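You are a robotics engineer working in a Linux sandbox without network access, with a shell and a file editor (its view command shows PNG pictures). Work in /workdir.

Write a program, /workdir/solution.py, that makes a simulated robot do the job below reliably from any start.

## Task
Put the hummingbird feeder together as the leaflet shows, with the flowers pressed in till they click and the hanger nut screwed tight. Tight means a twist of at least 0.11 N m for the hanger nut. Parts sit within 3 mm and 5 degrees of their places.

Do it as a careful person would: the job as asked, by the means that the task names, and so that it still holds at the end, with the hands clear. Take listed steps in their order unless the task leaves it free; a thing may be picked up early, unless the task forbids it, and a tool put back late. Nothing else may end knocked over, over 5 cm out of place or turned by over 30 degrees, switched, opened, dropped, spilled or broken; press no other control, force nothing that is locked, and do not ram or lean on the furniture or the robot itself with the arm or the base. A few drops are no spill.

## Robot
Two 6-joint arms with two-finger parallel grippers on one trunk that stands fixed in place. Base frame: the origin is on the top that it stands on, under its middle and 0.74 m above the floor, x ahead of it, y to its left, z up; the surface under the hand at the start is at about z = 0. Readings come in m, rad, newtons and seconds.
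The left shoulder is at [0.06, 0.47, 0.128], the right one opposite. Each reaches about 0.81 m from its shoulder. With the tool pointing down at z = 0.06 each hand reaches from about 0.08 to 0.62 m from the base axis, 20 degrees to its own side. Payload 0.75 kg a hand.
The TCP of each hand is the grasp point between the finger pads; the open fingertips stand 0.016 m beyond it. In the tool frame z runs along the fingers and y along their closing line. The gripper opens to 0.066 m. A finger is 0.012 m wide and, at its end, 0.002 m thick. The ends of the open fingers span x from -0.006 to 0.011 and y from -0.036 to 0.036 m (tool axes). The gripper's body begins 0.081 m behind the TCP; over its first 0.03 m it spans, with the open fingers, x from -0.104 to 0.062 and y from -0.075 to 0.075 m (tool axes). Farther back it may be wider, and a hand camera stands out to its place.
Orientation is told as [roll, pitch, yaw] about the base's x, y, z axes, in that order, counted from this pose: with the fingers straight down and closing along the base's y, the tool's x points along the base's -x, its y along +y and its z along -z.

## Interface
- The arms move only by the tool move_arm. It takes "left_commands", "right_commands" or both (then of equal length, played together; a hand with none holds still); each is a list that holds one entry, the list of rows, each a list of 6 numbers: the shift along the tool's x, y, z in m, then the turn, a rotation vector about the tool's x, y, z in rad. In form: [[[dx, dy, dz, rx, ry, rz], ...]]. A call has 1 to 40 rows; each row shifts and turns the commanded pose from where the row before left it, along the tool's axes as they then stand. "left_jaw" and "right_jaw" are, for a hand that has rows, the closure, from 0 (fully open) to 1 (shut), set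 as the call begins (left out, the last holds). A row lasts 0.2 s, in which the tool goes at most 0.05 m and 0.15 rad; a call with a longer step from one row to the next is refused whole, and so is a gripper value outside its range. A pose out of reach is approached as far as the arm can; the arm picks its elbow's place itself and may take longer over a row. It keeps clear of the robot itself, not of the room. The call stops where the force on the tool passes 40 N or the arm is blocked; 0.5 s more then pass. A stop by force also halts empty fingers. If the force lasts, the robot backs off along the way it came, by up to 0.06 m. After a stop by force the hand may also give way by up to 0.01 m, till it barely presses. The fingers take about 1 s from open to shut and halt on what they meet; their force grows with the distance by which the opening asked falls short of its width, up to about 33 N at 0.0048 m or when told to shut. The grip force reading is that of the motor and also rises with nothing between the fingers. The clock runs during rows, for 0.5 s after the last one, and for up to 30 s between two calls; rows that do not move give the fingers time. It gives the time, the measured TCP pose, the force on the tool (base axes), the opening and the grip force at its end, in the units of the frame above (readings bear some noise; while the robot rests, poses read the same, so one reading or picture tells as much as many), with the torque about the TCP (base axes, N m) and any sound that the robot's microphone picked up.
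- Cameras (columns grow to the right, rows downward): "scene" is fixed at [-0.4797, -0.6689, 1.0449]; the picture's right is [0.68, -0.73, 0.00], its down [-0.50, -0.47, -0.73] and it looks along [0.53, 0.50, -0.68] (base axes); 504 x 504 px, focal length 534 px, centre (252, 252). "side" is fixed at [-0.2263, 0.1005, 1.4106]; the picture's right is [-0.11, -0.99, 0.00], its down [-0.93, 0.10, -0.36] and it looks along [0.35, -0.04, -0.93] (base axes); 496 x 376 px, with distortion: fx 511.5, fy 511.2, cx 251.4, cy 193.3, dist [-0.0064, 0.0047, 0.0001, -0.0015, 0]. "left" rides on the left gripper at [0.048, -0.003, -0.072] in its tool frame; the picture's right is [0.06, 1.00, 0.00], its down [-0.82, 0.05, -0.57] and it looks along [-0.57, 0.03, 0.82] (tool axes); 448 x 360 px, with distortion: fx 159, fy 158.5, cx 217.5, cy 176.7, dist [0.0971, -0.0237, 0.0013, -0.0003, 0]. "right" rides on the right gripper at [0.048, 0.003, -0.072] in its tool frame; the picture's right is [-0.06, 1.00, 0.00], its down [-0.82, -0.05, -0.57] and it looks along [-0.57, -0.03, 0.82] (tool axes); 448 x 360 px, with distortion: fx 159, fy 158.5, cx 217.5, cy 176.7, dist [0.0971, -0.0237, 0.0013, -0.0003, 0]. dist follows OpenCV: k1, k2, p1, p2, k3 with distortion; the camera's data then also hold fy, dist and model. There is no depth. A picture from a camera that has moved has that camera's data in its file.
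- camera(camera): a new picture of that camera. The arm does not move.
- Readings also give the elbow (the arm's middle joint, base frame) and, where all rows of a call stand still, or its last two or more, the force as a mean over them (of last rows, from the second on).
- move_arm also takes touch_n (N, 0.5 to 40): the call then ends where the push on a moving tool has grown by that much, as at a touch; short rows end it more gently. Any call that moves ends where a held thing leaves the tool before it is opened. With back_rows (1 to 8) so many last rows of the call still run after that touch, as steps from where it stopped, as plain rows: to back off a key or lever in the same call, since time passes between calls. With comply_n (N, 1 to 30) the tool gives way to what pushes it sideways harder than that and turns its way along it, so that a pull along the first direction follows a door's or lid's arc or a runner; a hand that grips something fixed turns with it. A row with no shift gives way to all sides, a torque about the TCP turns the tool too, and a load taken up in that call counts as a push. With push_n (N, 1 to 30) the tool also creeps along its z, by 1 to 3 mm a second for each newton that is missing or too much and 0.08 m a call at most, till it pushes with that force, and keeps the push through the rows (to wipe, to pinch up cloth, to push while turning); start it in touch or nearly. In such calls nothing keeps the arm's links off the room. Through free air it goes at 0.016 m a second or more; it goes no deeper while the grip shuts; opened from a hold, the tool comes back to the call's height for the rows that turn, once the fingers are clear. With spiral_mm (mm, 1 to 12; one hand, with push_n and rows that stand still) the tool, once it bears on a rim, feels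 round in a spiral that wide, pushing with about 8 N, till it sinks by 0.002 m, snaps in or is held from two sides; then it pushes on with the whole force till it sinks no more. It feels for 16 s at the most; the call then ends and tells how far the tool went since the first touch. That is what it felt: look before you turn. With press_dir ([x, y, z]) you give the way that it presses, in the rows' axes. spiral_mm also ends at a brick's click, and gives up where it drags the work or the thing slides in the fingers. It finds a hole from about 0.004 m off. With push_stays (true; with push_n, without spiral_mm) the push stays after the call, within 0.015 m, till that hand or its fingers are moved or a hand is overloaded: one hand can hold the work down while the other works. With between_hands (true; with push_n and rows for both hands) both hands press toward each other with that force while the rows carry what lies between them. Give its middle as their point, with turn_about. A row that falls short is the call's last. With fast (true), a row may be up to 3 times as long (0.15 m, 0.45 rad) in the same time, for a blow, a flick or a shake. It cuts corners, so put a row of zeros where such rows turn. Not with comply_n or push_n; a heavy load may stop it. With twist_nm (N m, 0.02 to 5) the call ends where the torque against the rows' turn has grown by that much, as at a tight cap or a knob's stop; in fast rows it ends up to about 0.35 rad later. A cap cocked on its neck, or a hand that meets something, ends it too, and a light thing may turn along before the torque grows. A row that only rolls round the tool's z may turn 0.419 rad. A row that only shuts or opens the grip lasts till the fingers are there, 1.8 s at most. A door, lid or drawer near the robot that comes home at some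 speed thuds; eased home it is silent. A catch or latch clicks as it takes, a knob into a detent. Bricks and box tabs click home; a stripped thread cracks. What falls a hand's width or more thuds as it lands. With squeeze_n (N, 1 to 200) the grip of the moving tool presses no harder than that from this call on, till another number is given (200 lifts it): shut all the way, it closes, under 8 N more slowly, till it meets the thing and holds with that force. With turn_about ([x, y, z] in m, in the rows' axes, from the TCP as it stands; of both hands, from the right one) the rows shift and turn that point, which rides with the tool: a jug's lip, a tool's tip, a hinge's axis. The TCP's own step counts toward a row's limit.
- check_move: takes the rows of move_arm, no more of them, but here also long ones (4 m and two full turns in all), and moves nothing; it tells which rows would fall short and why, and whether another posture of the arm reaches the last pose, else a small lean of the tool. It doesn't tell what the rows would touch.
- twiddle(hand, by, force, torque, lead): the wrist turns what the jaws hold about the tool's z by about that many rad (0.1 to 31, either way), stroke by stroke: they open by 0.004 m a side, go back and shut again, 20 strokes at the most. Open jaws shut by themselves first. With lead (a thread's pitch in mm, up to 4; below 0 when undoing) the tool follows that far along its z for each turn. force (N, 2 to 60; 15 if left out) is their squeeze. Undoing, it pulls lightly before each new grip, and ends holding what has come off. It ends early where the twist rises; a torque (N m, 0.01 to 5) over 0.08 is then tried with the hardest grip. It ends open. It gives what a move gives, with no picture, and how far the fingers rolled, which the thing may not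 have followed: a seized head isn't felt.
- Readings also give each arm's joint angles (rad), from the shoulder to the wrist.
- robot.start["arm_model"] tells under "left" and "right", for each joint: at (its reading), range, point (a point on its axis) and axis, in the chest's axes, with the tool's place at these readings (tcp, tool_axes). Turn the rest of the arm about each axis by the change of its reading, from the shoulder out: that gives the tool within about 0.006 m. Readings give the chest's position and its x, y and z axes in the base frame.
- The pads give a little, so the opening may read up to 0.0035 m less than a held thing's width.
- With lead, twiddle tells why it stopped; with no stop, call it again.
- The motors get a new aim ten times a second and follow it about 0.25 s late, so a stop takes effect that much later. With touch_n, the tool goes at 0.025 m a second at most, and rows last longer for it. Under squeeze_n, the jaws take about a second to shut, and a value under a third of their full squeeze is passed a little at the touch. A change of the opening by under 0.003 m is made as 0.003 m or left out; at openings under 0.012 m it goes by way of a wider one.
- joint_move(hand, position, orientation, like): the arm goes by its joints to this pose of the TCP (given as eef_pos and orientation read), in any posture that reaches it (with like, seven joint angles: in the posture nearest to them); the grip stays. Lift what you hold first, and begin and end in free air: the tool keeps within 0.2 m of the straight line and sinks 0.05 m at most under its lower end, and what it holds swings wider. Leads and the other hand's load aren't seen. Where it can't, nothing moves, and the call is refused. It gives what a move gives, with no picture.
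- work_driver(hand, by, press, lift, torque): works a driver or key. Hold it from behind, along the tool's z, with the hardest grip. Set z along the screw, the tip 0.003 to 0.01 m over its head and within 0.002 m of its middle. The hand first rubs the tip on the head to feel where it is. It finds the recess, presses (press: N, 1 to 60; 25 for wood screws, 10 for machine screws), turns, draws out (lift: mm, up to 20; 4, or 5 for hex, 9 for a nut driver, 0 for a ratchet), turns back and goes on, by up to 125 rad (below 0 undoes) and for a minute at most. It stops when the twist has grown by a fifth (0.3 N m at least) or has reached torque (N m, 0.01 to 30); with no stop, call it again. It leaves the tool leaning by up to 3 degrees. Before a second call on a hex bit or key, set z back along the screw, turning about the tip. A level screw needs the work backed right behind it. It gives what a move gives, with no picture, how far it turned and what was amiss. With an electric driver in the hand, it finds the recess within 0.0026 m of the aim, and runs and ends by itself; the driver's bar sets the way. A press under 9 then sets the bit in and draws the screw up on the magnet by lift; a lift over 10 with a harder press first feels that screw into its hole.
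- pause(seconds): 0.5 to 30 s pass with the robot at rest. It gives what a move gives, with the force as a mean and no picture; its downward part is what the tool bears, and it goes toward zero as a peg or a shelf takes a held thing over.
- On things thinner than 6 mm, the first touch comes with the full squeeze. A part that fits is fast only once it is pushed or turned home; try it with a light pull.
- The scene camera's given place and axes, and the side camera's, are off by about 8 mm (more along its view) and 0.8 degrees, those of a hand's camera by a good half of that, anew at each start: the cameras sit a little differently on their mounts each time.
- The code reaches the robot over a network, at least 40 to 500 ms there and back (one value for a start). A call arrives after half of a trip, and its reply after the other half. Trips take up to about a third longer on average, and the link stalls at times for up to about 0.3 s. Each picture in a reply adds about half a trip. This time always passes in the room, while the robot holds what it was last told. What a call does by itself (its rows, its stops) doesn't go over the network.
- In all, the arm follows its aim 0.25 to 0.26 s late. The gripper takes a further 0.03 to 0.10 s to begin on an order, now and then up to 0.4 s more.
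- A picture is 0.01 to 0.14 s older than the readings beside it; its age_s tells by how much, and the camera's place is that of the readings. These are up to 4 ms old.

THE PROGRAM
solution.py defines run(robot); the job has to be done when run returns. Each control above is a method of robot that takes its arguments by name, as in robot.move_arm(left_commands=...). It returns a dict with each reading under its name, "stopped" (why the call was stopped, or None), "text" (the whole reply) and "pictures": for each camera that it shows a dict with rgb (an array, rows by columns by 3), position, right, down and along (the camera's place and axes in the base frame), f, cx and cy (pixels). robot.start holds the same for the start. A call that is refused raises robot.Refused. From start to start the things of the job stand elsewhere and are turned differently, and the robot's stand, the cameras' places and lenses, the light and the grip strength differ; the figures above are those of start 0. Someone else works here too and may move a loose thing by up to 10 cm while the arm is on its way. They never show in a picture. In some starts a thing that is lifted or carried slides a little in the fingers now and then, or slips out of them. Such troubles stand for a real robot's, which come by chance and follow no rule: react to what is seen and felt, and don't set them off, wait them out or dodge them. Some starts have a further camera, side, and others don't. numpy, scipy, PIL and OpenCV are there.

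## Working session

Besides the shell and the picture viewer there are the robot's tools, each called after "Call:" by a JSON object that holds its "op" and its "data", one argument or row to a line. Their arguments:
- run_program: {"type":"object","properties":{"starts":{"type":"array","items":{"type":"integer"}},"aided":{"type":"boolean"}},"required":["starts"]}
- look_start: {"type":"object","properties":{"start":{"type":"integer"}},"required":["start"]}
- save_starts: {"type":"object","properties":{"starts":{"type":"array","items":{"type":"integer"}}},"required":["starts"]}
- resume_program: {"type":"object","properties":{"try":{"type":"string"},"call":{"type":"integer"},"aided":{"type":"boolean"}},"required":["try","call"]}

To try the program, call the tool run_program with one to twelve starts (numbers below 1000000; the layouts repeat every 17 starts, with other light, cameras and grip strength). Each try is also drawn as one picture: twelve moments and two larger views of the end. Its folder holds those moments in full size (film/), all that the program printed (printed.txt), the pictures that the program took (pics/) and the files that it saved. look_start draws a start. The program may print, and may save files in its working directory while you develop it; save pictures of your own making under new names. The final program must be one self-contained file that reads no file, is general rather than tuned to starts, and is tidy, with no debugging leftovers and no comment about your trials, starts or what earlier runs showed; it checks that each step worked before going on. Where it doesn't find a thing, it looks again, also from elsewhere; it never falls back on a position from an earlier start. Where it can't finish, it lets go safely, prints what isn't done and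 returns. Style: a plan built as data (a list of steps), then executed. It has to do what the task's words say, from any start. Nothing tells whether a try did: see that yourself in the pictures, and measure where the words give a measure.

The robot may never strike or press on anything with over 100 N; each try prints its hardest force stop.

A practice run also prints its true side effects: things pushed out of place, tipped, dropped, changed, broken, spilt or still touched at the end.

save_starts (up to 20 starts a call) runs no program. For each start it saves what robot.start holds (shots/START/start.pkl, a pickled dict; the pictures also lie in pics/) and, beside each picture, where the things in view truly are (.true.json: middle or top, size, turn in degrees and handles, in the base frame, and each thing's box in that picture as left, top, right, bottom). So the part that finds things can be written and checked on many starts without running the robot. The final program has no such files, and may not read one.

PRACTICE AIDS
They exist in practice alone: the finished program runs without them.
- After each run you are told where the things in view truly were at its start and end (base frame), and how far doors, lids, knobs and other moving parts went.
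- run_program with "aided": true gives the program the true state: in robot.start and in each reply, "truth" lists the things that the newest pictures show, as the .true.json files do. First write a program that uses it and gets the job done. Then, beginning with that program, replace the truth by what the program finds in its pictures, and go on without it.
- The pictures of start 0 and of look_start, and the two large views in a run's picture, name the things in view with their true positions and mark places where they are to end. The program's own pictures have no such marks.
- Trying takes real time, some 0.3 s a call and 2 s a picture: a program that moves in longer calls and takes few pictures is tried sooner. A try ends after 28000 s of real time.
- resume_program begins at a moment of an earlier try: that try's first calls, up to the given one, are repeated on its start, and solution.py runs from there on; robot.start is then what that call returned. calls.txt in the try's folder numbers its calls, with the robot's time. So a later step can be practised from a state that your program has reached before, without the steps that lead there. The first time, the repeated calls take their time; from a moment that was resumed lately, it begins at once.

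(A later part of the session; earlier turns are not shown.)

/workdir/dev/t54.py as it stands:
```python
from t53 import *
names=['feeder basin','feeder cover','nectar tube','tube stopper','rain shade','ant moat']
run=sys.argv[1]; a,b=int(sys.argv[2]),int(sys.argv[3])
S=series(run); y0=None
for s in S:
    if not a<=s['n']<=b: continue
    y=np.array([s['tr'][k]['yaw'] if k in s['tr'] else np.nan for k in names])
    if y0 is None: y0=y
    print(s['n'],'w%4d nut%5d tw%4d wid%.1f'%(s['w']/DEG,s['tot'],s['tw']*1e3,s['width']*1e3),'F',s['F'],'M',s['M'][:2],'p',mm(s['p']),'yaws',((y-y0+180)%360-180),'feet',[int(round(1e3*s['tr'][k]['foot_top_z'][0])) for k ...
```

```bash
cd /workdir/dev && cat t53.py && python3 t54.py 036_start69 795 870 | cut -c1-220
```

```text
from sn import *
import sys
def series(run):
    L=[x for x in read_log(run) if not isinstance(x[2],str)]
    D=open('/workdir/runs/%s/detail.txt'%run).read().splitlines()
    ns=[int(l.split()[0][1:]) for l in D if 'STROKE' in l]; n0=[int(l.split()[0][1:]) for l in D if 'PECK nut' in l][-1]
    hand=[k for k in L[ns[0]][1] if k.endswith('commands')][0][:-9]
    out=[];prev=None;tot=0;w0=None
    for n in range(n0,len(L)):
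        name,kw,r=L[n]
        if name=='camera' or hand+'_grip_width' not in r: continue
        tr={o['name']:o for o in r.get('truth') or []}
        if 'hanger nut' not in tr or 'feeder basin' not in tr: continue
        rel=tr['hanger nut']['yaw']-tr['feeder basin']['yaw']
        if prev is not None: tot+=-((rel-prev+180)%360-180)
        prev=rel; T=read_tool(r,hand); tw=-axis_of(T)@r[hand+'_ft_torque']; w=read_joints(r,hand)[5]
        out.append(dict(n=n,tot=tot,tw=tw,w=w,dw=0 if w0 is None else w-w0,width=r[hand+'_grip_width'],gf=r[hand+'_grip_force'],F=np.array(r[hand+'_force']),M=np.array(r[hand+'_ft_torque']),z=T[2,3],p=pos(T),basin=tr['feeder basin'],nut=tr['hanger nut'],moat=tr.get('ant moat'),tr=tr,rel=rel))
        w0=w
    return out
if __name__=='__main__':
    ims=[]
    for run in sys.argv[1:]:
        S=series(run); im=np.full((200,620,3),255,np.uint8)
        X=lambda t:int((t-2000)*1.0); Y=lambda v:int(150-v*260)
        for v in (-.1,0,.1,.2,.3,.4,.5): cv2.line(im,(0,Y(v)),(619,Y(v)),(200,200,200) if v else (0,0,0))
        for t in range(2000,2700,100): cv2.line(im,(X(t),0),(X(t),199),(200,200,200)); cv2.putText(im,str(t),(X(t),197),0,.35,(0,0,0))
        back=False
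        for a,b in zip(S,S[1:]):
            if b['width']<.03 and abs(b['dw'])>.02:
                back|=b['dw']<0
                c=(0,160,0) if b['dw']<0 else (255,0,0) if back else (0,0,255)
                if a['width']<.03 and abs(a['dw'])>.02: cv2.line(im,(X(a['tot']),Y(a['tw'])),(X(b['tot']),Y(b['tw'])),c)
                cv2.circle(im,(X(b['tot']),Y(b['tw'])),1,c,-1)
        cv2.putText(im,run+' max %d'%max(s['tot'] for s in S),(2,12),0,.45,(0,0,0)); ims.append(im)
    sheet(ims,2)
795 w -83 nut 2315 tw 184 wid26.7 F [ 4.   2.8 10.9] M [-0.15  0.1 ] p [ 394.8 -144.6  201.2] yaws [0. 0. 0. 0. 0. 0.] feet [0, 19, 31, 109, 119, 159, 181] [0, 0, 0, 0, 0, 0, 0]
796 w -78 nut 2320 tw 243 wid27.0 F [-0.5 -0.9  5.3] M [ 0.14 -0.14] p [ 394.8 -144.6  201.3] yaws [ 0.  0.  0.  0.  0. -1.] feet [0, 19, 31, 109, 119, 159, 181] [0, 0, 0, 0, 0, 0, 0]
797 w -73 nut 2320 tw 278 wid27.0 F [2.4 1.8 7.6] M [-0.09  0.  ] p [ 395.1 -144.5  200.8] yaws [ 0.  0.  0.  0.  0. -1.] feet [0, 19, 31, 109, 119, 160, 182] [0, 0, 0, 0, 0, 0, 0]
798 w -73 nut 2320 tw -18 wid27.0 F [2.  0.8 2.6] M [-0.04 -0.14] p [ 395.1 -144.5  200.9] yaws [ 0.  0.  0.  0.  0. -1.] feet [0, 19, 31, 109, 119, 160, 182] [0, 0, 0, 0, 0, 0, 0]
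799 w -73 nut 2320 tw  -4 wid39.9 F [-0.7  0.7 -0.2] M [ 0.02 -0.09] p [ 394.6 -144.   201. ] yaws [ 0.  0.  0.  0.  0. -1.] feet [0, 19, 31, 109, 119, 160, 182] [0, 0, 0, 0, 0, 0, 0]
800 w-159 nut 2320 tw -59 wid39.9 F [3.4 2.4 1.2] M [0.04 0.  ] p [ 394.7 -143.9  201.2] yaws [ 0.  0.  0.  0.  0. -1.] feet [0, 19, 31, 109, 119, 160, 182] [0, 0, 0, 0, 0, 0, 0]
801 w-160 nut 2320 tw -71 wid39.9 F [1.  1.1 0.6] M [ 0.1  -0.04] p [ 394.8 -144.   201.2] yaws [ 0.  0.  0.  0.  0. -1.] feet [0, 19, 31, 109, 119, 160, 182] [0, 0, 0, 0, 0, 0, 0]
803 w-160 nut 2320 tw -67 wid27.0 F [4.7 4.6 3.5] M [0.03 0.04] p [ 395.  -144.3  200.8] yaws [ 0.  0.  0.  0.  0. -1.] feet [0, 19, 31, 109, 119, 160, 182] [0, 0, 0, 0, 0, 0, 0]
804 w-160 nut 2320 tw -55 wid27.3 F [ 3.8  4.5 20. ] M [0.06 0.04] p [ 394.2 -144.7  190.6] yaws [ 0.  0.  0.  0.  0. -1.] feet [0, 19, 31, 109, 119, 159, 181] [0, 0, 0, 0, 0, 0, 0]
805 w-156 nut 2321 tw 105 wid26.7 F [ 2.8  4.2 15.4] M [0.09 0.04] p [ 393.9 -145.   188.6] yaws [ 0.  0.  0.  0.  0. -1.] feet [0, 19, 31, 109, 119, 159, 181] [0, 0, 0, 0, 0, 0, 0]
806 w-151 nut 2321 tw  30 wid26.4 F [0.7 1.5 8.4] M [-0.37 -0.36] p [ 393.6 -144.8  187.1] yaws [ 0.  0.  0.  0.  0. -1.] feet [0, 19, 31, 109, 119, 159, 181] [0, 0, 0, 0, 0, 0, 0]
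807 w-147 nut 2320 tw 142 wid24.3 F [ 1.3  2.2 12.7] M [ 0.11 -0.14] p [ 393.  -144.7  184.4] yaws [ 0.  0.  0.  0.  0. -1.] feet [0, 19, 31, 109, 119, 159, 181] [0, 0, 0, 0, 0, 0, 0]
808 w-147 nut 2320 tw-137 wid24.3 F [2.3 2.9 1. ] M [-0.03  0.04] p [ 393.  -144.6  184.2] yaws [ 0.  0.  0.  0.  0. -1.] feet [0, 19, 31, 109, 119, 160, 182] [0, 0, 0, 0, 0, 0, 0]
809 w-147 nut 2320 tw  19 wid25.8 F [0.3 0.  0.2] M [ 0.08 -0.04] p [ 392.5 -145.1  185.6] yaws [ 0.  0.  0.  0.  0. -1.] feet [0, 19, 31, 109, 118, 159, 181] [0, 0, 0, 0, 0, 0, 0]
810 w-147 nut 2320 tw -17 wid25.8 F [ 0.1  0.8 -1.6] M [ 0.08 -0.01] p [ 392.5 -145.1  185.6] yaws [ 0.  0.  0.  0.  0. -1.] feet [0, 19, 31, 109, 118, 159, 181] [0, 0, 0, 0, 0, 0, 0]
811 w-147 nut 2320 tw  32 wid25.8 F [-0.5  0.4 -1.1] M [0.07 0.  ] p [ 392.5 -145.1  185.6] yaws [ 0.  0.  0.  0.  0. -1.] feet [0, 19, 31, 109, 118, 159, 181] [0, 0, 0, 0, 0, 0, 0]
812 w-147 nut 2320 tw  -7 wid25.8 F [ 0.9  0.1 -1.2] M [0.07 0.  ] p [ 392.5 -145.1  185.6] yaws [ 0.  0.  0.  0.  0. -1.] feet [0, 19, 31, 109, 118, 159, 181] [0, 0, 0, 0, 0, 0, 0]
813 w-159 nut 2319 tw-225 wid26.1 F [4.2 3.5 3.1] M [-0.11 -0.03] p [ 393.5 -145.5  185.8] yaws [12. 13. 12. 12. 12. 11.] feet [0, 19, 31, 109, 119, 159, 181] [0, 0, 0, 0, 0, 0, 0]
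814 w-160 nut 2319 tw-234 wid26.1 F [3.9 2.5 2.1] M [-0.14  0.  ] p [ 393.5 -145.6  185.8] yaws [12. 13. 12. 12. 12. 12.] feet [0, 19, 31, 109, 118, 159, 181] [0, 0, 0, 0, 0, 0, 0]
816 w-160 nut 2320 tw -68 wid26.1 F [-0.1  1.  -7.4] M [0.07 0.  ] p [ 394.4 -146.5  193.4] yaws [13. 13. 12. 12. 13. 12.] feet [6, 26, 39, 116, 125, 167, 189] [1, 1, 1, 1, 1, 1, 1]
817 w-160 nut 2320 tw  82 wid26.1 F [ 0.5 -0.9 -6.3] M [0.01 0.03] p [ 394.9 -144.9  197.2] yaws [13. 13. 12. 12. 12. 12.] feet [9, 28, 42, 120, 128, 170, 193] [1, 1, 1, 1, 1, 1, 1]
818 w-160 nut 2320 tw  75 wid26.1 F [ 2.6  1.2 -5.3] M [-0.08  0.11] p [ 395.3 -142.2  200.9] yaws [13. 13. 12. 12. 12. 12.] feet [11, 30, 45, 123, 130, 174, 196] [2, 2, 2, 2, 2, 2, 2]
819 w-160 nut 2320 tw  -2 wid26.1 F [ 1.8  0.9 -6.6] M [-0.01 -0.05] p [ 394.1 -141.9  201.7] yaws [13. 13. 12. 12. 12. 12.] feet [12, 31, 46, 124, 131, 175, 197] [2, 2, 2, 2, 2, 2, 2]
820 w-160 nut 2320 tw -60 wid26.1 F [-4.5 -4.2 -5.7] M [ 0.04 -0.01] p [ 394.3 -142.4  202.1] yaws [13. 13. 12. 13. 13. 12.] feet [12, 32, 46, 124, 131, 175, 197] [2, 2, 2, 2, 2, 2, 2]
821 w-160 nut 2320 tw -78 wid26.1 F [-6.  -4.7 -6.6] M [0.05 0.01] p [ 394.4 -142.8  201. ] yaws [13. 13. 12. 13. 13. 12.] feet [11, 31, 45, 123, 130, 174, 196] [2, 2, 2, 2, 2, 2, 2]
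822 w-160 nut 2320 tw -85 wid24.9 F [-3.  -1.4 -0.3] M [-0.1   0.09] p [ 395.2 -142.9  200.6] yaws [13. 13. 12. 13. 13. 12.] feet [11, 31, 45, 122, 131, 173, 196] [1, 1, 1, 1, 1, 1, 1]
823 w-160 nut 2320 tw  18 wid24.6 F [ 2.7  3.1 10.8] M [-0.03  0.  ] p [ 395.  -145.2  185.4] yaws [13. 13. 12. 13. 13. 12.] feet [0, 19, 31, 109, 119, 159, 181] [0, 0, 0, 0, 0, 0, 0]
824 w-156 nut 2324 tw 135 wid24.3 F [ 1.4  0.7 10.8] M [-0.1  0. ] p [ 394.9 -145.3  184.7] yaws [13. 13. 12. 13. 13. 12.] feet [0, 19, 31, 109, 119, 159, 181] [0, 0, 0, 0, 0, 0, 0]
825 w-151 nut 2328 tw 155 wid24.3 F [1.1 0.8 9.6] M [-0.03 -0.03] p [ 394.9 -145.1  184.6] yaws [13. 13. 12. 13. 13. 12.] feet [0, 19, 31, 109, 119, 159, 181] [0, 0, 0, 0, 0, 0, 0]
826 w-147 nut 2333 tw 136 wid24.3 F [ 3.   3.7 12.8] M [-0.06 -0.01] p [ 394.8 -145.   184.3] yaws [13. 13. 12. 13. 13. 12.] feet [0, 19, 31, 109, 119, 159, 181] [0, 0, 0, 0, 0, 0, 0]
827 w-142 nut 2337 tw 215 wid24.3 F [-0.3 -0.4  8.3] M [ 0.12 -0.1 ] p [ 394.8 -144.9  184.3] yaws [13. 13. 12. 13. 13. 12.] feet [0, 19, 31, 109, 119, 159, 181] [0, 0, 0, 0, 0, 0, 0]
828 w-138 nut 2342 tw 206 wid24.0 F [ 3.8  4.  13.8] M [-0.08  0.  ] p [ 394.6 -144.6  184.1] yaws [13. 13. 12. 12. 12. 12.] feet [0, 19, 31, 109, 119, 159, 181] [0, 0, 0, 0, 0, 0, 0]
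829 w-133 nut 2346 tw 221 wid24.0 F [-1.7 -1.7  7.7] M [ 0.18 -0.17] p [ 394.5 -144.5  184.1] yaws [13. 13. 12. 12. 12. 11.] feet [0, 19, 31, 109, 119, 159, 181] [0, 0, 0, 0, 0, 0, 0]
830 w-128 nut 2351 tw 192 wid24.0 F [ 3.3  4.  13.4] M [-0.02  0.05] p [ 394.6 -144.4  184. ] yaws [13. 13. 12. 12. 12. 11.] feet [0, 19, 31, 109, 118, 159, 181] [0, 0, 0, 0, 0, 0, 0]
831 w-125 nut 2351 tw 574 wid24.0 F [1.7 0.6 9.8] M [ 0.06 -0.06] p [ 394.3 -145.   183.9] yaws [11. 11. 11. 11. 11. 10.] feet [0, 19, 31, 109, 118, 159, 181] [0, 0, 0, 0, 0, 0, 0]
832 w-120 nut 2352 tw 762 wid24.3 F [ 2.5  2.1 12.2] M [0.03 0.05] p [ 394.4 -145.1  183.8] yaws [9. 9. 9. 9. 9. 8.] feet [0, 19, 31, 109, 118, 159, 181] [0, 0, 0, 0, 0, 0, 0]
833 w-120 nut 2352 tw -11 wid24.3 F [-3.5 -3.   0.2] M [ 0.1  -0.06] p [ 394.5 -144.9  184. ] yaws [9. 9. 8. 9. 9. 7.] feet [0, 19, 31, 109, 118, 159, 181] [0, 0, 0, 0, 0, 0, 0]
834 w-120 nut 2352 tw -48 wid26.1 F [-1.2 -1.7 -3.1] M [0.01 0.01] p [ 394.8 -144.8  186.2] yaws [9. 9. 8. 9. 9. 7.] feet [0, 19, 31, 109, 118, 159, 181] [0, 0, 0, 0, 0, 0, 0]
835 w-120 nut 2352 tw -22 wid26.1 F [-1.9 -1.4 -4.1] M [ 0.05 -0.05] p [ 394.8 -144.8  186.2] yaws [9. 9. 8. 9. 9. 7.] feet [0, 19, 31, 109, 118, 159, 181] [0, 0, 0, 0, 0, 0, 0]
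836 w-120 nut 2352 tw -31 wid26.1 F [-1.2 -2.  -3.9] M [ 0.02 -0.03] p [ 394.8 -144.8  186.2] yaws [9. 9. 8. 9. 9. 7.] feet [0, 19, 31, 109, 118, 159, 181] [0, 0, 0, 0, 0, 0, 0]
837 w-120 nut 2352 tw -44 wid26.1 F [-2.2 -1.4 -3.6] M [0.08 0.03] p [ 394.9 -144.7  186.2] yaws [9. 9. 8. 9. 9. 7.] feet [0, 19, 31, 109, 118, 159, 181] [0, 0, 0, 0, 0, 0, 0]
838 w-160 nut 2351 tw-158 wid26.4 F [-0.4 -0.1 -1.7] M [-0.14 -0.17] p [ 395.9 -145.8  186.3] yaws [48. 48. 48. 48. 48. 47.] feet [0, 19, 31, 109, 118, 159, 181] [0, 0, 0, 0, 0, 0, 0]
839 w-160 nut 2351 tw -73 wid26.4 F [-1.5 -2.6 -4.5] M [-0.11 -0.12] p [ 395.6 -145.7  186.3] yaws [48. 49. 48. 48. 48. 47.] feet [0, 19, 31, 109, 118, 159, 181] [0, 0, 0, 0, 0, 0, 0]
841 w-160 nut 2351 tw -49 wid26.4 F [ 4.3  5.2 -2.1] M [-0.09  0.02] p [ 396.5 -145.4  197.5] yaws [48. 49. 48. 48. 48. 47.] feet [7, 27, 42, 119, 126, 170, 192] [2, 2, 2, 2, 2, 2, 2]
842 w-160 nut 2351 tw  64 wid26.4 F [ 8.1  6.4 -1.3] M [-0.07  0.1 ] p [ 395.4 -143.4  200.2] yaws [48. 49. 48. 48. 48. 47.] feet [8, 29, 44, 122, 128, 172, 195] [3, 3, 3, 3, 3, 3, 3]
843 w-160 nut 2352 tw  38 wid24.9 F [ 1.9  2.4 -0.5] M [-0.07 -0.02] p [ 393.8 -144.2  200.7] yaws [48. 48. 47. 48. 48. 46.] feet [11, 31, 45, 123, 131, 174, 196] [2, 2, 2, 2, 2, 2, 2]
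844 w-160 nut 2352 tw -38 wid24.9 F [ 0.1 -0.2 -0.1] M [-0.04  0.03] p [ 392.2 -146.   187.9] yaws [48. 48. 47. 48. 48. 46.] feet [0, 19, 32, 110, 119, 161, 183] [1, 1, 1, 1, 1, 1, 1]
845 w-156 nut 2352 tw  67 wid24.9 F [-1.3 -0.8 -0.4] M [ 0.06 -0.05] p [ 392.1 -145.8  186.8] yaws [44. 44. 43. 43. 43. 42.] feet [0, 19, 31, 109, 119, 160, 182] [0, 0, 0, 0, 0, 0, 0]
846 w-151 nut 2352 tw  89 wid24.9 F [0.  0.7 0.2] M [-0.18  0.08] p [ 392.9 -147.1  186.8] yaws [39. 39. 38. 38. 38. 37.] feet [0, 19, 31, 109, 119, 160, 182] [0, 0, 0, 0, 0, 0, 0]
847 w-147 nut 2351 tw 138 wid24.9 F [ 1.   0.9 -0.3] M [-0.04  0.01] p [ 393.1 -146.7  186.5] yaws [34. 34. 34. 34. 34. 32.] feet [0, 19, 31, 109, 119, 160, 182] [0, 0, 0, 0, 0, 0, 0]
848 w-142 nut 2351 tw 134 wid24.9 F [2.  1.5 1. ] M [-0.15  0.13] p [ 393.  -146.6  186.2] yaws [29. 30. 29. 29. 29. 28.] feet [0, 19, 31, 109, 119, 160, 182] [0, 0, 0, 0, 0, 0, 0]
849 w-138 nut 2352 tw 273 wid24.6 F [-1.8 -2.6  0.3] M [-0.06  0.08] p [ 392.2 -147.2  186.2] yaws [25. 25. 24. 24. 24. 23.] feet [0, 19, 31, 109, 119, 160, 182] [0, 0, 0, 0, 0, 0, 0]
850 w-133 nut 2351 tw 260 wid24.6 F [-0.7 -1.8 -0.5] M [-0.01  0.02] p [ 392.3 -146.8  186. ] yaws [20. 21. 20. 20. 20. 19.] feet [0, 19, 31, 109, 119, 160, 182] [0, 0, 0, 0, 0, 0, 0]
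851 w-133 nut 2351 tw -74 wid24.6 F [-1.  -0.8 -0.5] M [ 0.06 -0.08] p [ 392.2 -146.9  186. ] yaws [20. 21. 20. 20. 20. 19.] feet [0, 19, 31, 109, 119, 160, 182] [0, 0, 0, 0, 0, 0, 0]
852 w-133 nut 2352 tw  20 wid27.3 F [-1.7 -0.4 -3.7] M [ 0.08 -0.03] p [ 392.  -147.2  186.5] yaws [21. 21. 20. 21. 21. 19.] feet [0, 19, 31, 109, 118, 160, 182] [0, 0, 0, 0, 0, 0, 0]
853 w-133 nut 2352 tw -29 wid27.3 F [-0.8 -1.2 -4.9] M [ 0.03 -0.01] p [ 392.  -147.1  186.6] yaws [21. 21. 20. 21. 21. 19.] feet [0, 19, 31, 109, 118, 160, 182] [0, 0, 0, 0, 0, 0, 0]
854 w-133 nut 2351 tw   0 wid27.9 F [-0.7 -0.2 -3.7] M [-0.02  0.02] p [ 392.1 -147.5  186.7] yaws [21. 21. 21. 21. 21. 19.] feet [0, 19, 31, 109, 118, 160, 182] [0, 0, 0, 0, 0, 0, 0]
855 w-133 nut 2351 tw -18 wid27.9 F [-0.8 -1.6 -4.4] M [0.   0.02] p [ 392.1 -147.5  186.8] yaws [21. 21. 21. 21. 21. 19.] feet [0, 19, 31, 109, 118, 160, 182] [0, 0, 0, 0, 0, 0, 0]
856 w-133 nut 2351 tw -32 wid27.9 F [-7.5 -7.  -7.4] M [ 0.04 -0.05] p [ 393.7 -146.   230.7] yaws [21. 21. 21. 21. 21. 19.] feet [43, 63, 75, 153, 162, 203, 225] [0, 0, 0, 0, 0, 0, 0]
857 w-133 nut 2351 tw -39 wid27.9 F [-5.9 -7.1 -7.4] M [ 0.05 -0.02] p [ 393.7 -145.9  230.8] yaws [21. 21. 21. 21. 21. 19.] feet [43, 62, 75, 153, 162, 203, 225] [0, 0, 0, 0, 0, 0, 0]
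859 w-133 nut 2351 tw -57 wid28.2 F [ -7.6  -7.4 -10. ] M [0.07 0.  ] p [ 392.8 -145.5  271.4] yaws [21. 21. 21. 21. 21. 19.] feet [83, 102, 115, 193, 202, 243, 265] [1, 1, 1, 1, 1, 1, 1]
860 w-114 nut 2350 tw  40 wid28.2 F [ 1.9  0.1 -1.4] M [-0.19 -0.09] p [ 455.4 -192.5  198.6] yaws [-10.  -9.  -9. -11. -10. -12.] feet [-11, 14, 39, 113, 109, 165, 188] [17, 17, 17, 17, 17, 17, 17]
861 w-114 nut 2350 tw  43 wid28.2 F [ 0.8  0.5 -1.6] M [-0.19 -0.11] p [ 455.3 -192.3  198.4] yaws [-10.  -9.  -9. -11. -10. -12.] feet [-11, 14, 39, 113, 109, 165, 187] [17, 17, 17, 17, 17, 17, 17]
863 w  -6 nut 2352 tw  86 wid28.5 F [ 3.4  3.6 -1.5] M [ 0.15 -0.1 ] p [ 300.2 -208.2  286.7] yaws [-102. -102. -103. -103. -103. -104.] feet [81, 107, 126, 203, 202, 254, 277] [11, 11, 11, 11, 11, 11, 11]
864 w 101 nut 2350 tw 119 wid28.8 F [-4.1 -8.4 -7.2] M [0.07 0.17] p [345.6 -81.8 202.9] yaws [158. 159. 159. 157. 158. 156.] feet [-8, 16, 40, 115, 112, 166, 189] [16, 16, 15, 15, 16, 16, 16]
865 w 101 nut 2350 tw  63 wid28.8 F [-3.2 -6.8 -5.5] M [0.   0.18] p [345.7 -81.6 202.9] yaws [158. 159. 159. 157. 158. 156.] feet [-8, 16, 39, 115, 112, 166, 189] [15, 15, 15, 15, 15, 15, 15]
867 w  79 nut 2351 tw -73 wid29.1 F [3.8 4.6 0.8] M [ 0.   -0.03] p [ 323.3 -302.6  360.8] yaws [159. 160. 159. 159. 159. 158.] feet [156, 181, 199, 277, 277, 327, 350] [8, 8, 8, 8, 8, 8, 8]
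868 w   0 nut 2351 tw -61 wid39.6 F [0.7 1.  2.5] M [0.08 0.09] p [ 255.3 -522.1  341.3] yaws [178. 170. 176. 172. 177. 165.] feet [-31, 11, 51, 115, 79, 155, 179] [37, 37, 37, 37, 37, 37, 37]
```

```bash
cd /workdir/dev && python3 t54.py 036_start71 735 790 | cut -c1-220; sed -n 755,765p ../runs/036_start71/calls.txt | cut -c1-400
```

```text
735 w 143 nut 2222 tw 103 wid26.4 F [1.  1.  5.8] M [0.12 0.03] p [ 400.6 -143.8  200.8] yaws [0. 0. 0. 0. 0. 0.] feet [0, 19, 31, 109, 119, 160, 182] [0, 0, 0, 0, 0, 0, 0]
736 w 159 nut 2237 tw 140 wid26.4 F [-2.2 -2.6  2.3] M [ 0.16 -0.05] p [ 401.  -144.1  200.8] yaws [-1. -1.  0. -1.  0. -1.] feet [0, 19, 31, 109, 119, 160, 182] [0, 0, 0, 0, 0, 0, 0]
737 w 159 nut 2237 tw-109 wid26.4 F [ 0.5  0.6 -0.6] M [-0.03  0.02] p [ 401.1 -144.3  200.8] yaws [-1. -1.  0. -1.  0. -1.] feet [0, 19, 31, 109, 119, 160, 182] [0, 0, 0, 0, 0, 0, 0]
738 w 159 nut 2237 tw -94 wid39.4 F [ 0.8  0.3 -0.4] M [ 0.03 -0.1 ] p [ 401.1 -144.3  200.9] yaws [-1. -1.  0. -1.  0. -1.] feet [0, 19, 31, 109, 119, 160, 182] [0, 0, 0, 0, 0, 0, 0]
739 w-160 nut 2237 tw -17 wid39.4 F [3.2 3.  1.5] M [-0.03  0.07] p [ 401.  -144.2  201.4] yaws [-1. -1.  0. -1.  0. -1.] feet [0, 19, 31, 109, 119, 160, 182] [0, 0, 0, 0, 0, 0, 0]
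740 w-160 nut 2237 tw -76 wid39.4 F [2.1 3.1 2.2] M [-0.06  0.09] p [ 401.  -144.3  201.3] yaws [-1. -1.  0. -1.  0. -1.] feet [0, 19, 31, 109, 119, 160, 182] [0, 0, 0, 0, 0, 0, 0]
742 w-160 nut 2237 tw-139 wid39.4 F [5.9 5.1 1.1] M [ 0.1  -0.02] p [ 401.2 -145.4  203.9] yaws [-1. -1.  0. -1.  0. -1.] feet [0, 19, 31, 109, 119, 160, 182] [0, 0, 0, 0, 0, 0, 0]
743 w-160 nut 2237 tw  22 wid39.4 F [-1.9 -0.8  0.7] M [-0.06  0.06] p [ 401.9 -144.9  202.1] yaws [-1. -1.  0. -1.  0. -1.] feet [0, 19, 31, 109, 119, 160, 182] [0, 0, 0, 0, 0, 0, 0]
744 w-160 nut 2237 tw -18 wid26.8 F [-1.9 -2.   1.5] M [0.07 0.01] p [ 402.3 -145.   201.8] yaws [-1. -1.  0. -1.  0. -1.] feet [0, 19, 31, 109, 119, 160, 182] [0, 0, 0, 0, 0, 0, 0]
745 w-160 nut 2237 tw  48 wid26.8 F [ 3.3  3.3 10.3] M [0.05 0.15] p [ 402.2 -145.2  201.6] yaws [-1. -1.  0. -1.  0. -1.] feet [0, 19, 31, 109, 119, 160, 182] [0, 0, 0, 0, 0, 0, 0]
746 w-145 nut 2253 tw 143 wid26.8 F [-0.1 -1.5  5.7] M [0.21 0.02] p [ 402.2 -145.3  201.7] yaws [-1. -1.  0. -1.  0. -1.] feet [0, 19, 31, 109, 119, 160, 182] [0, 0, 0, 0, 0, 0, 0]
747 w-129 nut 2269 tw  91 wid26.8 F [-2.6 -4.3  4.4] M [ 0.22 -0.03] p [ 402.1 -146.   201.7] yaws [-1. -1.  0. -1.  0. -1.] feet [0, 19, 31, 109, 119, 160, 182] [0, 0, 0, 0, 0, 0, 0]
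748 w-113 nut 2285 tw  58 wid26.8 F [ 1.6 -0.1  8.8] M [ 0.16 -0.08] p [ 402.1 -146.2  201.7] yaws [-1. -1.  0. -1.  0. -1.] feet [0, 19, 31, 109, 119, 160, 182] [0, 0, 0, 0, 0, 0, 0]
749 w -97 nut 2301 tw 112 wid26.8 F [-1.  -2.8 10. ] M [ 0.19 -0.01] p [ 402.  -146.5  201.6] yaws [-1. -1.  0. -1.  0. -1.] feet [0, 19, 31, 109, 119, 160, 182] [0, 0, 0, 0, 0, 0, 0]
750 w -81 nut 2317 tw 178 wid26.8 F [-2.2 -2.4  7.7] M [ 0.14 -0.07] p [ 401.8 -146.9  201.8] yaws [-1. -1. -1. -1. -1. -2.] feet [0, 19, 31, 109, 119, 160, 182] [0, 0, 0, 0, 0, 0, 0]
751 w -76 nut 2318 tw 264 wid27.0 F [-0.6 -0.1  6.3] M [ 0.06 -0.13] p [ 401.4 -145.4  201.3] yaws [-3. -3. -3. -4. -3. -4.] feet [0, 19, 31, 109, 119, 159, 181] [0, 0, 0, 0, 0, 0, 0]
752 w -71 nut 2317 tw 184 wid26.6 F [-1.8 -2.6  5.6] M [0.06 0.07] p [ 401.1 -146.5  201.2] yaws [-4. -4. -3. -4. -3. -4.] feet [0, 19, 31, 109, 119, 159, 182] [0, 0, 0, 0, 0, 0, 0]
753 w -67 nut 2317 tw 218 wid26.1 F [-0.6  0.   7.4] M [ 0.1  -0.05] p [ 401.4 -146.9  201.1] yaws [-4. -4. -3. -4. -3. -4.] feet [0, 19, 31, 109, 119, 160, 182] [0, 0, 0, 0, 0, 0, 0]
754 w -63 nut 2317 tw 225 wid26.0 F [-1.3 -1.8  6.3] M [ 0.04 -0.09] p [ 400.7 -145.8  201.3] yaws [-6. -6. -5. -6. -5. -6.] feet [0, 19, 31, 109, 119, 160, 182] [0, 0, 0, 0, 0, 0, 0]
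755 w -58 nut 2317 tw 269 wid26.0 F [-1.8 -1.5  6.4] M [ 0.09 -0.03] p [ 400.9 -145.4  201.2] yaws [-8. -8. -7. -8. -7. -8.] feet [0, 19, 31, 109, 119, 160, 182] [0, 0, 0, 0, 0, 0, 0]
756 w -53 nut 2321 tw 159 wid26.0 F [-1.6 -1.7  8.6] M [ 0.04 -0.21] p [ 400.7 -145.3  201.2] yaws [-8. -8. -7. -8. -7. -8.] feet [0, 19, 31, 109, 119, 159, 182] [0, 0, 0, 0, 0, 0, 0]
757 w -48 nut 2324 tw 163 wid26.0 F [ 1.   2.  10.2] M [0.06 0.05] p [ 400.2 -144.8  200.7] yaws [-9. -9. -8. -9. -8. -9.] feet [0, 19, 31, 109, 119, 159, 181] [0, 0, 0, 0, 0, 0, 0]
758 w -44 nut 2325 tw 159 wid25.3 F [-0.7  1.2  9.2] M [ 0.07 -0.04] p [ 400.1 -145.3  200.7] yaws [-9. -9. -8. -9. -8. -9.] feet [0, 19, 31, 109, 119, 160, 182] [0, 0, 0, 0, 0, 0, 0]
759 w -39 nut 2325 tw 198 wid24.9 F [-1.9 -2.   5.3] M [ 0.01 -0.03] p [ 399.5 -144.5  200.7] yaws [-11. -11. -10. -11. -10. -11.] feet [0, 19, 31, 109, 119, 160, 182] [0, 0, 0, 0, 0, 0, 0]
760 w -35 nut 2325 tw 117 wid24.1 F [-3.  -1.5  7.6] M [0.17 0.06] p [ 399.2 -144.6  200.6] yaws [-12. -12. -11. -12. -11. -12.] feet [0, 19, 31, 109, 119, 160, 182] [0, 0, 0, 0, 0, 0, 0]
761 w -19 nut 2325 tw 105 wid22.2 F [-3.5 -0.3  5. ] M [-0.1  -0.04] p [ 397.7 -143.3  199.8] yaws [-16. -16. -15. -16. -15. -16.] feet [0, 19, 31, 109, 118, 160, 182] [0, 0, 0, 0, 0, 0, 0]
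762 w  -2 nut 2325 tw -25 wid0.0 F [-1.3 -0.4  1.9] M [ 0.05 -0.12] p [ 398.1 -143.4  199.5] yaws [-20. -20. -19. -20. -19. -20.] feet [-3, 18, 32, 111, 116, 161, 184] [3, 3, 3, 3, 3, 3, 3]
763 w  -2 nut 2326 tw -28 wid11.8 F [-0.3 -0.8  0.6] M [0.05 0.  ] p [ 398.1 -143.5  199.6] yaws [-20. -20. -19. -20. -20. -21.] feet [-3, 17, 33, 110, 118, 161, 184] [3, 3, 3, 3, 3, 3, 3]
764 w  -2 nut 2325 tw -34 wid12.0 F [-5.6 -5.6 -4.7] M [ 0.01 -0.11] p [ 399.1 -142.1  256.1] yaws [-21. -21. -20. -21. -20. -21.] feet [0, 19, 31, 109, 119, 160, 182] [0, 0, 0, 0, 0, 0, 0]
765 w  -2 nut 2325 tw   0 wid12.0 F [ 0.4 -0.3  1.9] M [ 0.   -0.02] p [ 399.6 -141.7  251.7] yaws [-21. -21. -20. -21. -20. -21.] feet [0, 19, 31, 109, 119, 160, 182] [0, 0, 0, 0, 0, 0, 0]
766 w-148 nut 2325 tw -69 wid49.9 F [1.6 1.2 1.1] M [-0.03  0.03] p [ 403.7 -143.7  286.3] yaws [-21. -21. -20. -21. -20. -21.] feet [0, 19, 31, 109, 119, 160, 182] [0, 0, 0, 0, 0, 0, 0]
767 w-149 nut 2325 tw -11 wid49.9 F [7.7 6.7 3.2] M [-0.09  0.  ] p [ 402.1 -143.9  248.5] yaws [-21. -21. -20. -21. -20. -21.] feet [0, 19, 31, 109, 119, 160, 182] [0, 0, 0, 0, 0, 0, 0]
768 w-149 nut 2325 tw-100 wid49.9 F [6.9 6.2 3.6] M [-0.07  0.01] p [ 401.9 -143.9  248.5] yaws [-21. -21. -20. -21. -20. -21.] feet [0, 19, 31, 109, 119, 160, 182] [0, 0, 0, 0, 0, 0, 0]
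770 w-146 nut 2325 tw  60 wid49.9 F [1.  0.3 2.1] M [-0.02  0.01] p [ 403.1 -130.5  202.5] yaws [-21. -21. -20. -21. -20. -21.] feet [0, 19, 31, 109, 119, 160, 182] [0, 0, 0, 0, 0, 0, 0]
771 w-159 nut 2325 tw -70 wid49.9 F [2.2 1.1 2.3] M [-0.07  0.01] p [ 402.7 -130.1  200.1] yaws [-21. -21. -20. -21. -20. -21.] feet [0, 19, 31, 109, 119, 160, 182] [0, 0, 0, 0, 0, 0, 0]
772 w-160 nut 2325 tw -57 wid49.9 F [1.7 0.9 1.2] M [-0.05  0.07] p [ 402.8 -129.9  199.8] yaws [-21. -21. -20. -21. -20. -21.] feet [0, 19, 31, 109, 119, 160, 182] [0, 0, 0, 0, 0, 0, 0]
774 w-160 nut 2325 tw -43 wid49.9 F [3.3 3.5 0.3] M [ 0.03 -0.08] p [ 402.5 -131.8  201.1] yaws [-21. -21. -20. -21. -20. -21.] feet [0, 19, 31, 109, 119, 160, 182] [0, 0, 0, 0, 0, 0, 0]
775 w-160 nut 2325 tw -70 wid49.9 F [3.9 4.4 0.3] M [-0.09  0.  ] p [ 403.7 -131.1  202.8] yaws [-21. -21. -20. -21. -20. -21.] feet [0, 19, 31, 109, 119, 160, 182] [0, 0, 0, 0, 0, 0, 0]
776 w-160 nut 2325 tw -80 wid26.8 F [5.2 7.2 1.8] M [-0.22 -0.03] p [ 404.2 -131.4  204.2] yaws [-21. -21. -20. -21. -20. -21.] feet [0, 19, 31, 109, 119, 160, 182] [0, 0, 0, 0, 0, 0, 0]
777 w-160 nut 2325 tw  28 wid26.8 F [0.8 2.5 7.9] M [ 0.09 -0.04] p [ 404.2 -131.5  204. ] yaws [-21. -21. -20. -21. -20. -21.] feet [0, 19, 31, 109, 119, 159, 181] [0, 0, 0, 0, 0, 0, 0]
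778 w-145 nut 2326 tw 380 wid26.8 F [ 0.9 -1.   6.1] M [-0.11  0.02] p [ 403.4 -131.5  203.3] yaws [-23. -23. -23. -24. -23. -24.] feet [0, 19, 31, 109, 119, 160, 182] [0, 0, 0, 0, 0, 0, 0]
779 w-129 nut 2325 tw 327 wid26.6 F [-0.4 -1.8  3.8] M [-0.04 -0.06] p [ 403.5 -132.   202.8] yaws [-38. -38. -37. -38. -37. -38.] feet [0, 19, 31, 109, 119, 160, 182] [0, 0, 0, 0, 0, 0, 0]
780 w-113 nut 2326 tw 330 wid26.8 F [-2.1 -2.5  3.6] M [-0.05  0.04] p [ 403.2 -132.2  202.5] yaws [-52. -52. -51. -52. -51. -52.] feet [0, 19, 31, 109, 119, 160, 182] [0, 0, 0, 0, 0, 0, 0]
781 w -97 nut 2326 tw 259 wid26.0 F [-0.9 -2.5  5.7] M [-0.03  0.  ] p [ 405.7 -135.   202.4] yaws [-52. -52. -52. -52. -52. -53.] feet [0, 19, 31, 109, 119, 160, 182] [0, 0, 0, 0, 0, 0, 0]
782 w -81 nut 2326 tw 182 wid25.2 F [ 1.  -0.9  4.8] M [0.05 0.06] p [ 405.1 -134.   201.9] yaws [-60. -60. -59. -60. -59. -60.] feet [0, 19, 31, 109, 119, 160, 182] [0, 0, 0, 0, 0, 0, 0]
783 w -64 nut 2325 tw  61 wid23.2 F [-2.3 -2.7  2.5] M [0.1  0.02] p [ 403.7 -132.8  201.6] yaws [-65. -65. -64. -65. -64. -65.] feet [0, 19, 31, 109, 119, 160, 182] [0, 0, 0, 0, 0, 0, 0]
784 w -48 nut 2325 tw -20 wid0.0 F [-1.9 -2.7 -1.7] M [ 0.09 -0.02] p [ 406.5 -135.4  200.4] yaws [-71. -71. -70. -71. -70. -71.] feet [0, 19, 31, 109, 119, 160, 182] [0, 0, 0, 0, 0, 0, 0]
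785 w -48 nut 2325 tw -29 wid12.0 F [-1.7 -2.  -1.2] M [0. 0.] p [ 406.4 -135.6  200.5] yaws [-71. -71. -70. -71. -70. -71.] feet [0, 19, 31, 109, 119, 160, 182] [0, 0, 0, 0, 0, 0, 0]
786 w -48 nut 2325 tw -31 wid12.0 F [-6.3 -6.3 -4.8] M [ 0.   -0.08] p [ 405.6 -135.8  257.4] yaws [-71. -71. -70. -71. -70. -71.] feet [0, 19, 31, 109, 119, 160, 182] [0, 0, 0, 0, 0, 0, 0]
787 w -48 nut 2325 tw  19 wid12.0 F [0.3 0.3 2. ] M [0.01 0.  ] p [ 406.4 -135.   253.1] yaws [-71. -71. -70. -71. -70. -71.] feet [0, 19, 31, 109, 119, 160, 182] [0, 0, 0, 0, 0, 0, 0]
788 w  45 nut 2325 tw  29 wid49.9 F [5.1 3.5 3.7] M [-0.04 -0.03] p [ 316.6 -219.9  341.5] yaws [-71. -71. -70. -71. -70. -71.] feet [0, 19, 31, 109, 119, 160, 182] [0, 0, 0, 0, 0, 0, 0]
789 w 139 nut 2325 tw  71 wid49.9 F [-6.5 -5.6 -4.9] M [-0.09  0.06] p [ 403.9 -128.8  243.4] yaws [-71. -71. -70. -71. -70. -71.] feet [0, 19, 31, 109, 119, 160, 182] [0, 0, 0, 0, 0, 0, 0]
790 w 139 nut 2325 tw  28 wid49.9 F [-5.4 -5.8 -2.6] M [-0.08  0.  ] p [ 404.  -128.7  243.5] yaws [-71. -71. -70. -71. -70. -71.] feet [0, 19, 31, 109, 119, 160, 182] [0, 0, 0, 0, 0, 0, 0]
755 1143.2 s move_arm
756 1144.2 s move_arm
757 1145.1 s move_arm
758 1146.0 s move_arm
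759 1147.0 s move_arm
760 1147.9 s move_arm
761 1148.9 s move_arm
762 1150.4 s move_arm
763 1151.7 s move_arm
764 1153.7 s move_arm
765 1154.7 s joint_move
```

```bash
cd /workdir/dev && cat src/29_shapes_head.py src/31_shapes.py; sed -n 1,60p src/80_grasps.py; for s in 61 62 63 64 65 67 68 70 72; do echo == $s; grep STROKE ../runs/036_start$s/detail.txt | tail -n 4 | sed 's/nut@basin.*sup/sup/' | cut -c1-200; done
```

```text
# ---------------------------------------------------------------- the parts

FIFTH = 2 * np.pi / 5
RED, YELLOW, GREEN, BLUE, WHITE, CLEAR, BRASS, MIRROR = range(8)
OUTLINE, HOLE, STEP, CREASE = range(4)
GRID, GRID_REACH = 0.5 * MM, 0.08


AXIS = (0, 0)
NUT_BODY = [(0, 0), (13.8, 0), (13.9, 15.6), (12, 18.5), (0, 18.5)]
SHAPES = {
    'basin': Shape(RED, [
        (AXIS, [(0, 0), (66, 0), (67.4, 2.5), (67.7, 27.2), (64, 27), (64, 4), (7.7, 4), (7.7, 20), (5.5, 23), (0, 23)], RED),
        (AXIS, hoop(89.8, 17.1, 3.1), RED),
        (AXIS, [(0, 23), (2.8, 23), (2.8, 193.6), (2, 194.8), (0, 194.8)], BRASS)],
        bars=[(*a, 17.2, *b, 17.2, 2.9) for a, b in zip(fivefold(71), fivefold(84))], rests=[0], five=True),
    'cover': Shape(RED, [
        (AXIS, [(3.85, 7.3), (58, 7.3), (58, 0), (63, 0), (63, 7.3), (68.7, 7.3), (68.5, 12.5), (28.1, 13), (27.8, 26.6),
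                (26.2, 27), (26.2, 13), (3.85, 13)], RED)],
        marks=[(c, 4.25, 13, HOLE, RED) for c in fivefold(48)] + [(AXIS, 3.85, 13, HOLE, RED)], rests=[0, 180], five=True),
    'tube': Shape(CLEAR, [(AXIS, [(22, 0), (24.7, 0), (25.1, 85.2), (22, 85.2)], CLEAR)], rests=[0, 90]),
    'stopper': Shape(WHITE, [(AXIS, [(3.65, 0), (21.5, 0), (21.5, 7.5), (27, 7.5), (27.05, 17), (3.65, 17)], WHITE)],
                     marks=[(AXIS, 3.65, 17, HOLE, WHITE)], rests=[0, 180]),
    'shade': Shape(GREEN, [
        (AXIS, [(3.65, 7), (12, 7), (12, 15), (75.1, 0.6), (75.1, 3.1), (45, 13.6), (13.6, 21.5), (13.7, 41.1), (3.65, 41.1)],
         GREEN)],
        marks=[(AXIS, 3.65, 41.1, HOLE, GREEN)], rests=[0]),
    'moat': Shape(BLUE, [
        (AXIS, [(3.65, 0), (21.2, 0), (21.9, 19.3), (19, 19.3), (19, 3), (7.4, 3), (7.7, 22.1), (3.65, 22.1)], BLUE)],
        marks=[(AXIS, 3.65, 22.1, HOLE, BLUE)], rests=[0, 90, 180]),
    'flower': Shape(YELLOW, [(c, [(0, 16.4), (5.65, 16.4), (5.78, 24.6), (0, 24.6)], YELLOW) for c in fivefold(8)] + [
        (AXIS, [(0, 0), (2.5, 0), (3.6, 1.8), (3.6, 11.8), (8, 11.8), (8.1, 16.6), (5, 24.5), (0, 24.5)], YELLOW)],
        marks=[(AXIS, 4.7, 25, OUTLINE, WHITE)], rests=[0, 60, 180, 90], five=True),
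    'nut': Shape(BRASS, [(AXIS, NUT_BODY, BRASS)], loose=[(0, 18), (7, 20), (10, 27), (7, 35), (0, 37)], rests=[90, 0, 119]),
}
# Off the table the nut mirrors what is round it, so that only its edges tell.
SHINY_NUT = Shape(MIRROR, [(AXIS, NUT_BODY, MIRROR)], marks=[(AXIS, *rim, OUTLINE, MIRROR) for rim in NUT_BODY[2:4]],
                  loose=[(0, 21), (5, 24), (5, 31), (0, 34)])
PLATE = 0.013
COLLAR = Shape(RED, [(AXIS, [(26.2, 0), (28.6, 0), (28.6, 27), (26.2, 27)], RED)])
# ---------------------------------------------------------------- choosing grasps

SPINS, LEANS = np.arange(30) * 12 * DEG, np.arange(-30, 30) * 6 * DEG
SKEWS = np.array([0, 12, -12, 24, -24, 40, -40, 65, -65, 90]) * DEG
STAND_OFF, LIFT = 0.045, 0.045
ROD_TOP, THREAD = SHAPES['basin'].height, 0.018
NUT_HOME, PITCH = 0.182, 0.001
EASY = 2.45


@dataclass
class Fit:
    """How a part is gripped and fitted, in m along its axis: the height of the grip, of its seat and of its bore's
    mouth, and how deep it plugs into the part below. In degrees: the hand's leans from that axis, and the tilt at
    which the part is set down halfway when it has to be turned over."""
    grip: float
    width: float
    seat: float = 0.0
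    mouth: float = 0.0
    plug: float = 0.0
    leans: tuple = (-56, 48)
    halfway: float = 90


FITS = {
    'basin': Fit(0.187, 0.005),
    'cover': Fit(0.023, 0.056, seat=0.0199, mouth=0.0073, plug=0.0073, leans=(-50, 50)),
    'flower': Fit(0.0222, 0.0255, seat=0.0009, plug=0.012, leans=(-120, 120), halfway=84),
    'tube': Fit(0.062, 0.05, seat=0.0315, plug=0.015),
    'stopper': Fit(0.012, 0.054, seat=0.1092, plug=0.0075, halfway=78),
    'shade': Fit(0.033, 0.0273, seat=0.119, mouth=0.007, leans=(-50, 50)),
    'moat': Fit(0.012, 0.0435, seat=0.16),
    'nut': Fit(0.01, 0.0277, seat=0.1878, plug=0.007, leans=(-1, 1)),
}


def tilt_of(T):
    return angle_between(axis_of(T), UP)


def squared(thing):
    """A loose part's pose, as upright or upside down as it is meant, or else with its y level."""
    T, tilt = thing.world(), tilt_of(thing.world())
    if np.sin(tilt) > 0.4:
        return pose(pos(T), turn(2, azimuth(axis_of(T))) @ turn(1, tilt))
    return pose(pos(T), swing(axis_of(T), UP * np.sign(np.cos(tilt))) @ rot(T))


def gripping(kind, frames, covered=0.0):
    """The tool's poses, by frame of the part and by lean from its axis; the fingertips stay off what it lies on,
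    and above the height up to which it is covered."""
    R = rot(frames)[:, None] @ tool_axes(0, LEANS)
    tools = pose(apply(frames, UP * FITS[kind].grip)[:, None] - R @ (PAD * [kind != 'nut', 1, 1]), R)
    lowest = apply(tools, FINGER_ENDS)[..., 2].min(-1)
    floor = apply(frames, SHAPES[kind].hull)[..., 2].min(-1) + covered
    floor += np.where(floor > 0.01, 0.0028, 0.0015)
    return shifted(tools, UP * np.maximum(floor[:, None] - lowest, 0)[..., None])


def spun(T):
== 61
#768 STROKE push 24 z 186.4: 113 120 123 110 113 124 134 108 89 127 96 78 144 113 135 164 88 116 102 119 sup 0.91/1.00 TRUE [345, 83, 200] foot 0.181 tilt 0 [74.0]
#786 STROKE push 24 z 185.9: 239 245 319 sup 0.90/0.36 TRUE [339, 79, 200] foot 0.181 tilt 0 [162.0]
#872 STROKE push 10 z 186.1: 67 117 125 105 104 124 122 135 116 77 114 85 44 206 132 142 104 205 99 141 138 113 145 209 97 113 129 148 113 150 147 106 148 165 185 145 125 131 116 138 109 117 99 116 10
#889 STROKE push 10 z 197.0: 164 373 404 sup 0.60/0.36 TRUE [336, 72, 200] foot 0.182 tilt 0 [163.0]
== 62
#786 STROKE push 24 z 185.5: 84 240 145 154 216 180 221 311 292 sup 0.90/1.00 TRUE [374, 124, 200] foot 0.181 tilt 0 [79.0]
#835 STROKE push 10 z 186.6: 63 43 194 56 105 126 102 100 92 50 80 80 86 44 96 64 71 133 106 121 71 104 24 65 95 94 55 119 74 64 91 66 128 sup 0.83/0.38 TRUE [371, 127, 200] foot 0.182 tilt 0 [-32.0]
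#918 STROKE push 10 z 186.0: 78 133 47 95 130 289 85 120 128 166 113 50 114 90 154 115 105 124 136 80 26 127 83 128 88 45 174 64 139 148 92 182 72 123 109 198 79 89 141 123 138 64 105 144 117 145 234 
#936 STROKE push 10 z 191.7: 217 312 208 402 sup 0.89/0.39 TRUE [376, 118, 201] foot 0.182 tilt 0 [105.0]
== 63
#749 STROKE push 5 z 203.4: 91 62 109 74 33 45 75 55 62 97 63 67 96 42 160 43 86 48 34 83 86 sup 0.91/1.00 TRUE [365, 117, 201] foot 0.182 tilt 0 [-132.0]
#772 STROKE push 5 z 203.7: 96 103 166 65 67 135 67 131 393 159 146 257 sup 0.86/1.00 TRUE [366, 116, 200] foot 0.182 tilt 0 [-133.0]
#802 STROKE push 24 z 194.0: 96 87 92 66 119 63 77 46 110 93 100 100 96 82 111 124 85 136 85 77 400 480 sup 0.95/1.00 TRUE [366, 117, 200] foot 0.182 tilt 0 [-133.0]
#816 STROKE push 10 z 201.9: 407 321 sup 0.86/0.86 TRUE [365, 111, 200] foot 0.182 tilt 0 [-67.0]
== 64
#723 STROKE push 24 z 189.5: 89 129 119 sup 0.89/1.00 TRUE [353, -91, 200] foot 0.182 tilt 0 [-169.0]
#749 STROKE push 24 z 186.0: 81 90 88 100 107 199 199 279 207 178 sup 0.71/0.39 TRUE [351, -88, 200] foot 0.181 tilt 0 [-157.0]
#770 STROKE push 24 z 185.1: 149 155 209 152 213 270 284 sup 0.80/0.36 TRUE [355, -90, 200] foot 0.181 tilt 0 [-113.0]
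#789 STROKE push 10 z 191.9: 90 320 350 sup 0.75/0.35 TRUE [358, -87, 201] foot 0.182 tilt 0 [-94.0]
== 65
#760 STROKE push 24 z 196.5: 70 166 151 130 91 91 120 sup 0.92/1.00 TRUE [350, 79, 200] foot 0.182 tilt 0 [84.0]
#790 STROKE push 24 z 190.1: 89 141 80 110 87 158 99 77 126 139 96 139 49 108 117 99 131 127 95 sup 0.94/1.00 TRUE [349, 80, 200] foot 0.182 tilt 0 [84.0]
#817 STROKE push 24 z 194.0: 117 67 92 110 120 101 160 80 120 419 421 sup 0.83/0.49 TRUE [345, 76, 200] foot 0.182 tilt 0 [169.0]
#830 STROKE push 10 z 201.2: 259 253 sup 0.90/0.83 TRUE [342, 72, 200] foot 0.182 tilt 0 [170.0]
== 67
#963 STROKE push 24 z 195.4: 166 44 sup 0.86/0.46 TRUE [408, 128, 200] foot 0.181 tilt 0 [-75.0]
#975 STROKE push 24 z 193.2: 187 419 sup 0.88/0.84 TRUE [407, 129, 200] foot 0.182 tilt 0 [-75.0]
#993 STROKE push 24 z 193.9: 248 316 sup 0.85/0.33 TRUE [414, 128, 201] foot 0.182 tilt 0 [-76.0]
#1010 STROKE push 10 z 202.1: 149 363 301 sup 0.82/0.41 TRUE [413, 120, 200] foot 0.182 tilt 0 [-73.0]
== 68
#771 STROKE push 5 z 203.0: 110 91 67 105 119 101 93 172 284 195 150 311 sup 0.91/1.00 TRUE [365, 85, 200] foot 0.182 tilt 0 [46.0]
#798 STROKE push 24 z 197.8: 90 92 130 102 100 98 101 80 111 121 132 84 111 113 sup None TRUE [363, 87, 200] foot 0.182 tilt 0 [46.0]
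#816 STROKE push 24 z 190.6: 103 131 79 81 398 321 sup 0.73/0.80 TRUE [361, 88, 200] foot 0.182 tilt 0 [46.0]
#832 STROKE push 10 z 200.0: 370 309 sup 0.82/0.54 TRUE [360, 80, 200] foot 0.182 tilt 0 [71.0]
== 70
#734 STROKE push 24 z 193.8: 88 132 119 90 109 120 98 90 51 125 140 129 sup 0.94/1.00 TRUE [288, 60, 200] foot 0.182 tilt 0 [-93.0]
#753 STROKE push 24 z 195.3: 77 116 96 65 133 108 sup None TRUE [285, 55, 200] foot 0.182 tilt 0 [-43.0]
#765 STROKE push 24 z 192.1: 280 309 sup None TRUE [285, 55, 200] foot 0.182 tilt 0 [-44.0]
#786 STROKE push 10 z 193.3: 161 99 294 98 433 sup None TRUE [285, 56, 200] foot 0.181 tilt 0 [-62.0]
== 72
#686 STROKE push 5 z 201.6: 31 89 175 159 85 189 115 131 424 463 sup 0.90/1.00 TRUE [268, 32, 201] foot 0.182 tilt 0 [-96.0]
#717 STROKE push 24 z 190.8: 83 102 102 74 83 84 102 80 104 102 82 100 88 88 97 79 65 137 137 99 97 107 261 sup 0.84/1.00 TRUE [268, 33, 200] foot 0.182 tilt 0 [-97.0]
#736 STROKE push 24 z 193.5: 161 246 269 sup 0.86/0.44 TRUE [258, 30, 201] foot 0.182 tilt 1 [1.0]
#750 STROKE push 10 z 200.0: 71 220 470 450 sup 0.86/0.55 TRUE [260, 28, 201] foot 0.182 tilt 0 [-8.0]
```

```bash
cd /workdir/dev && python3 t53.py 036_start{61,62,63,64,65,66,67,68,69,70,71,72}
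```

```text
(no output)
```

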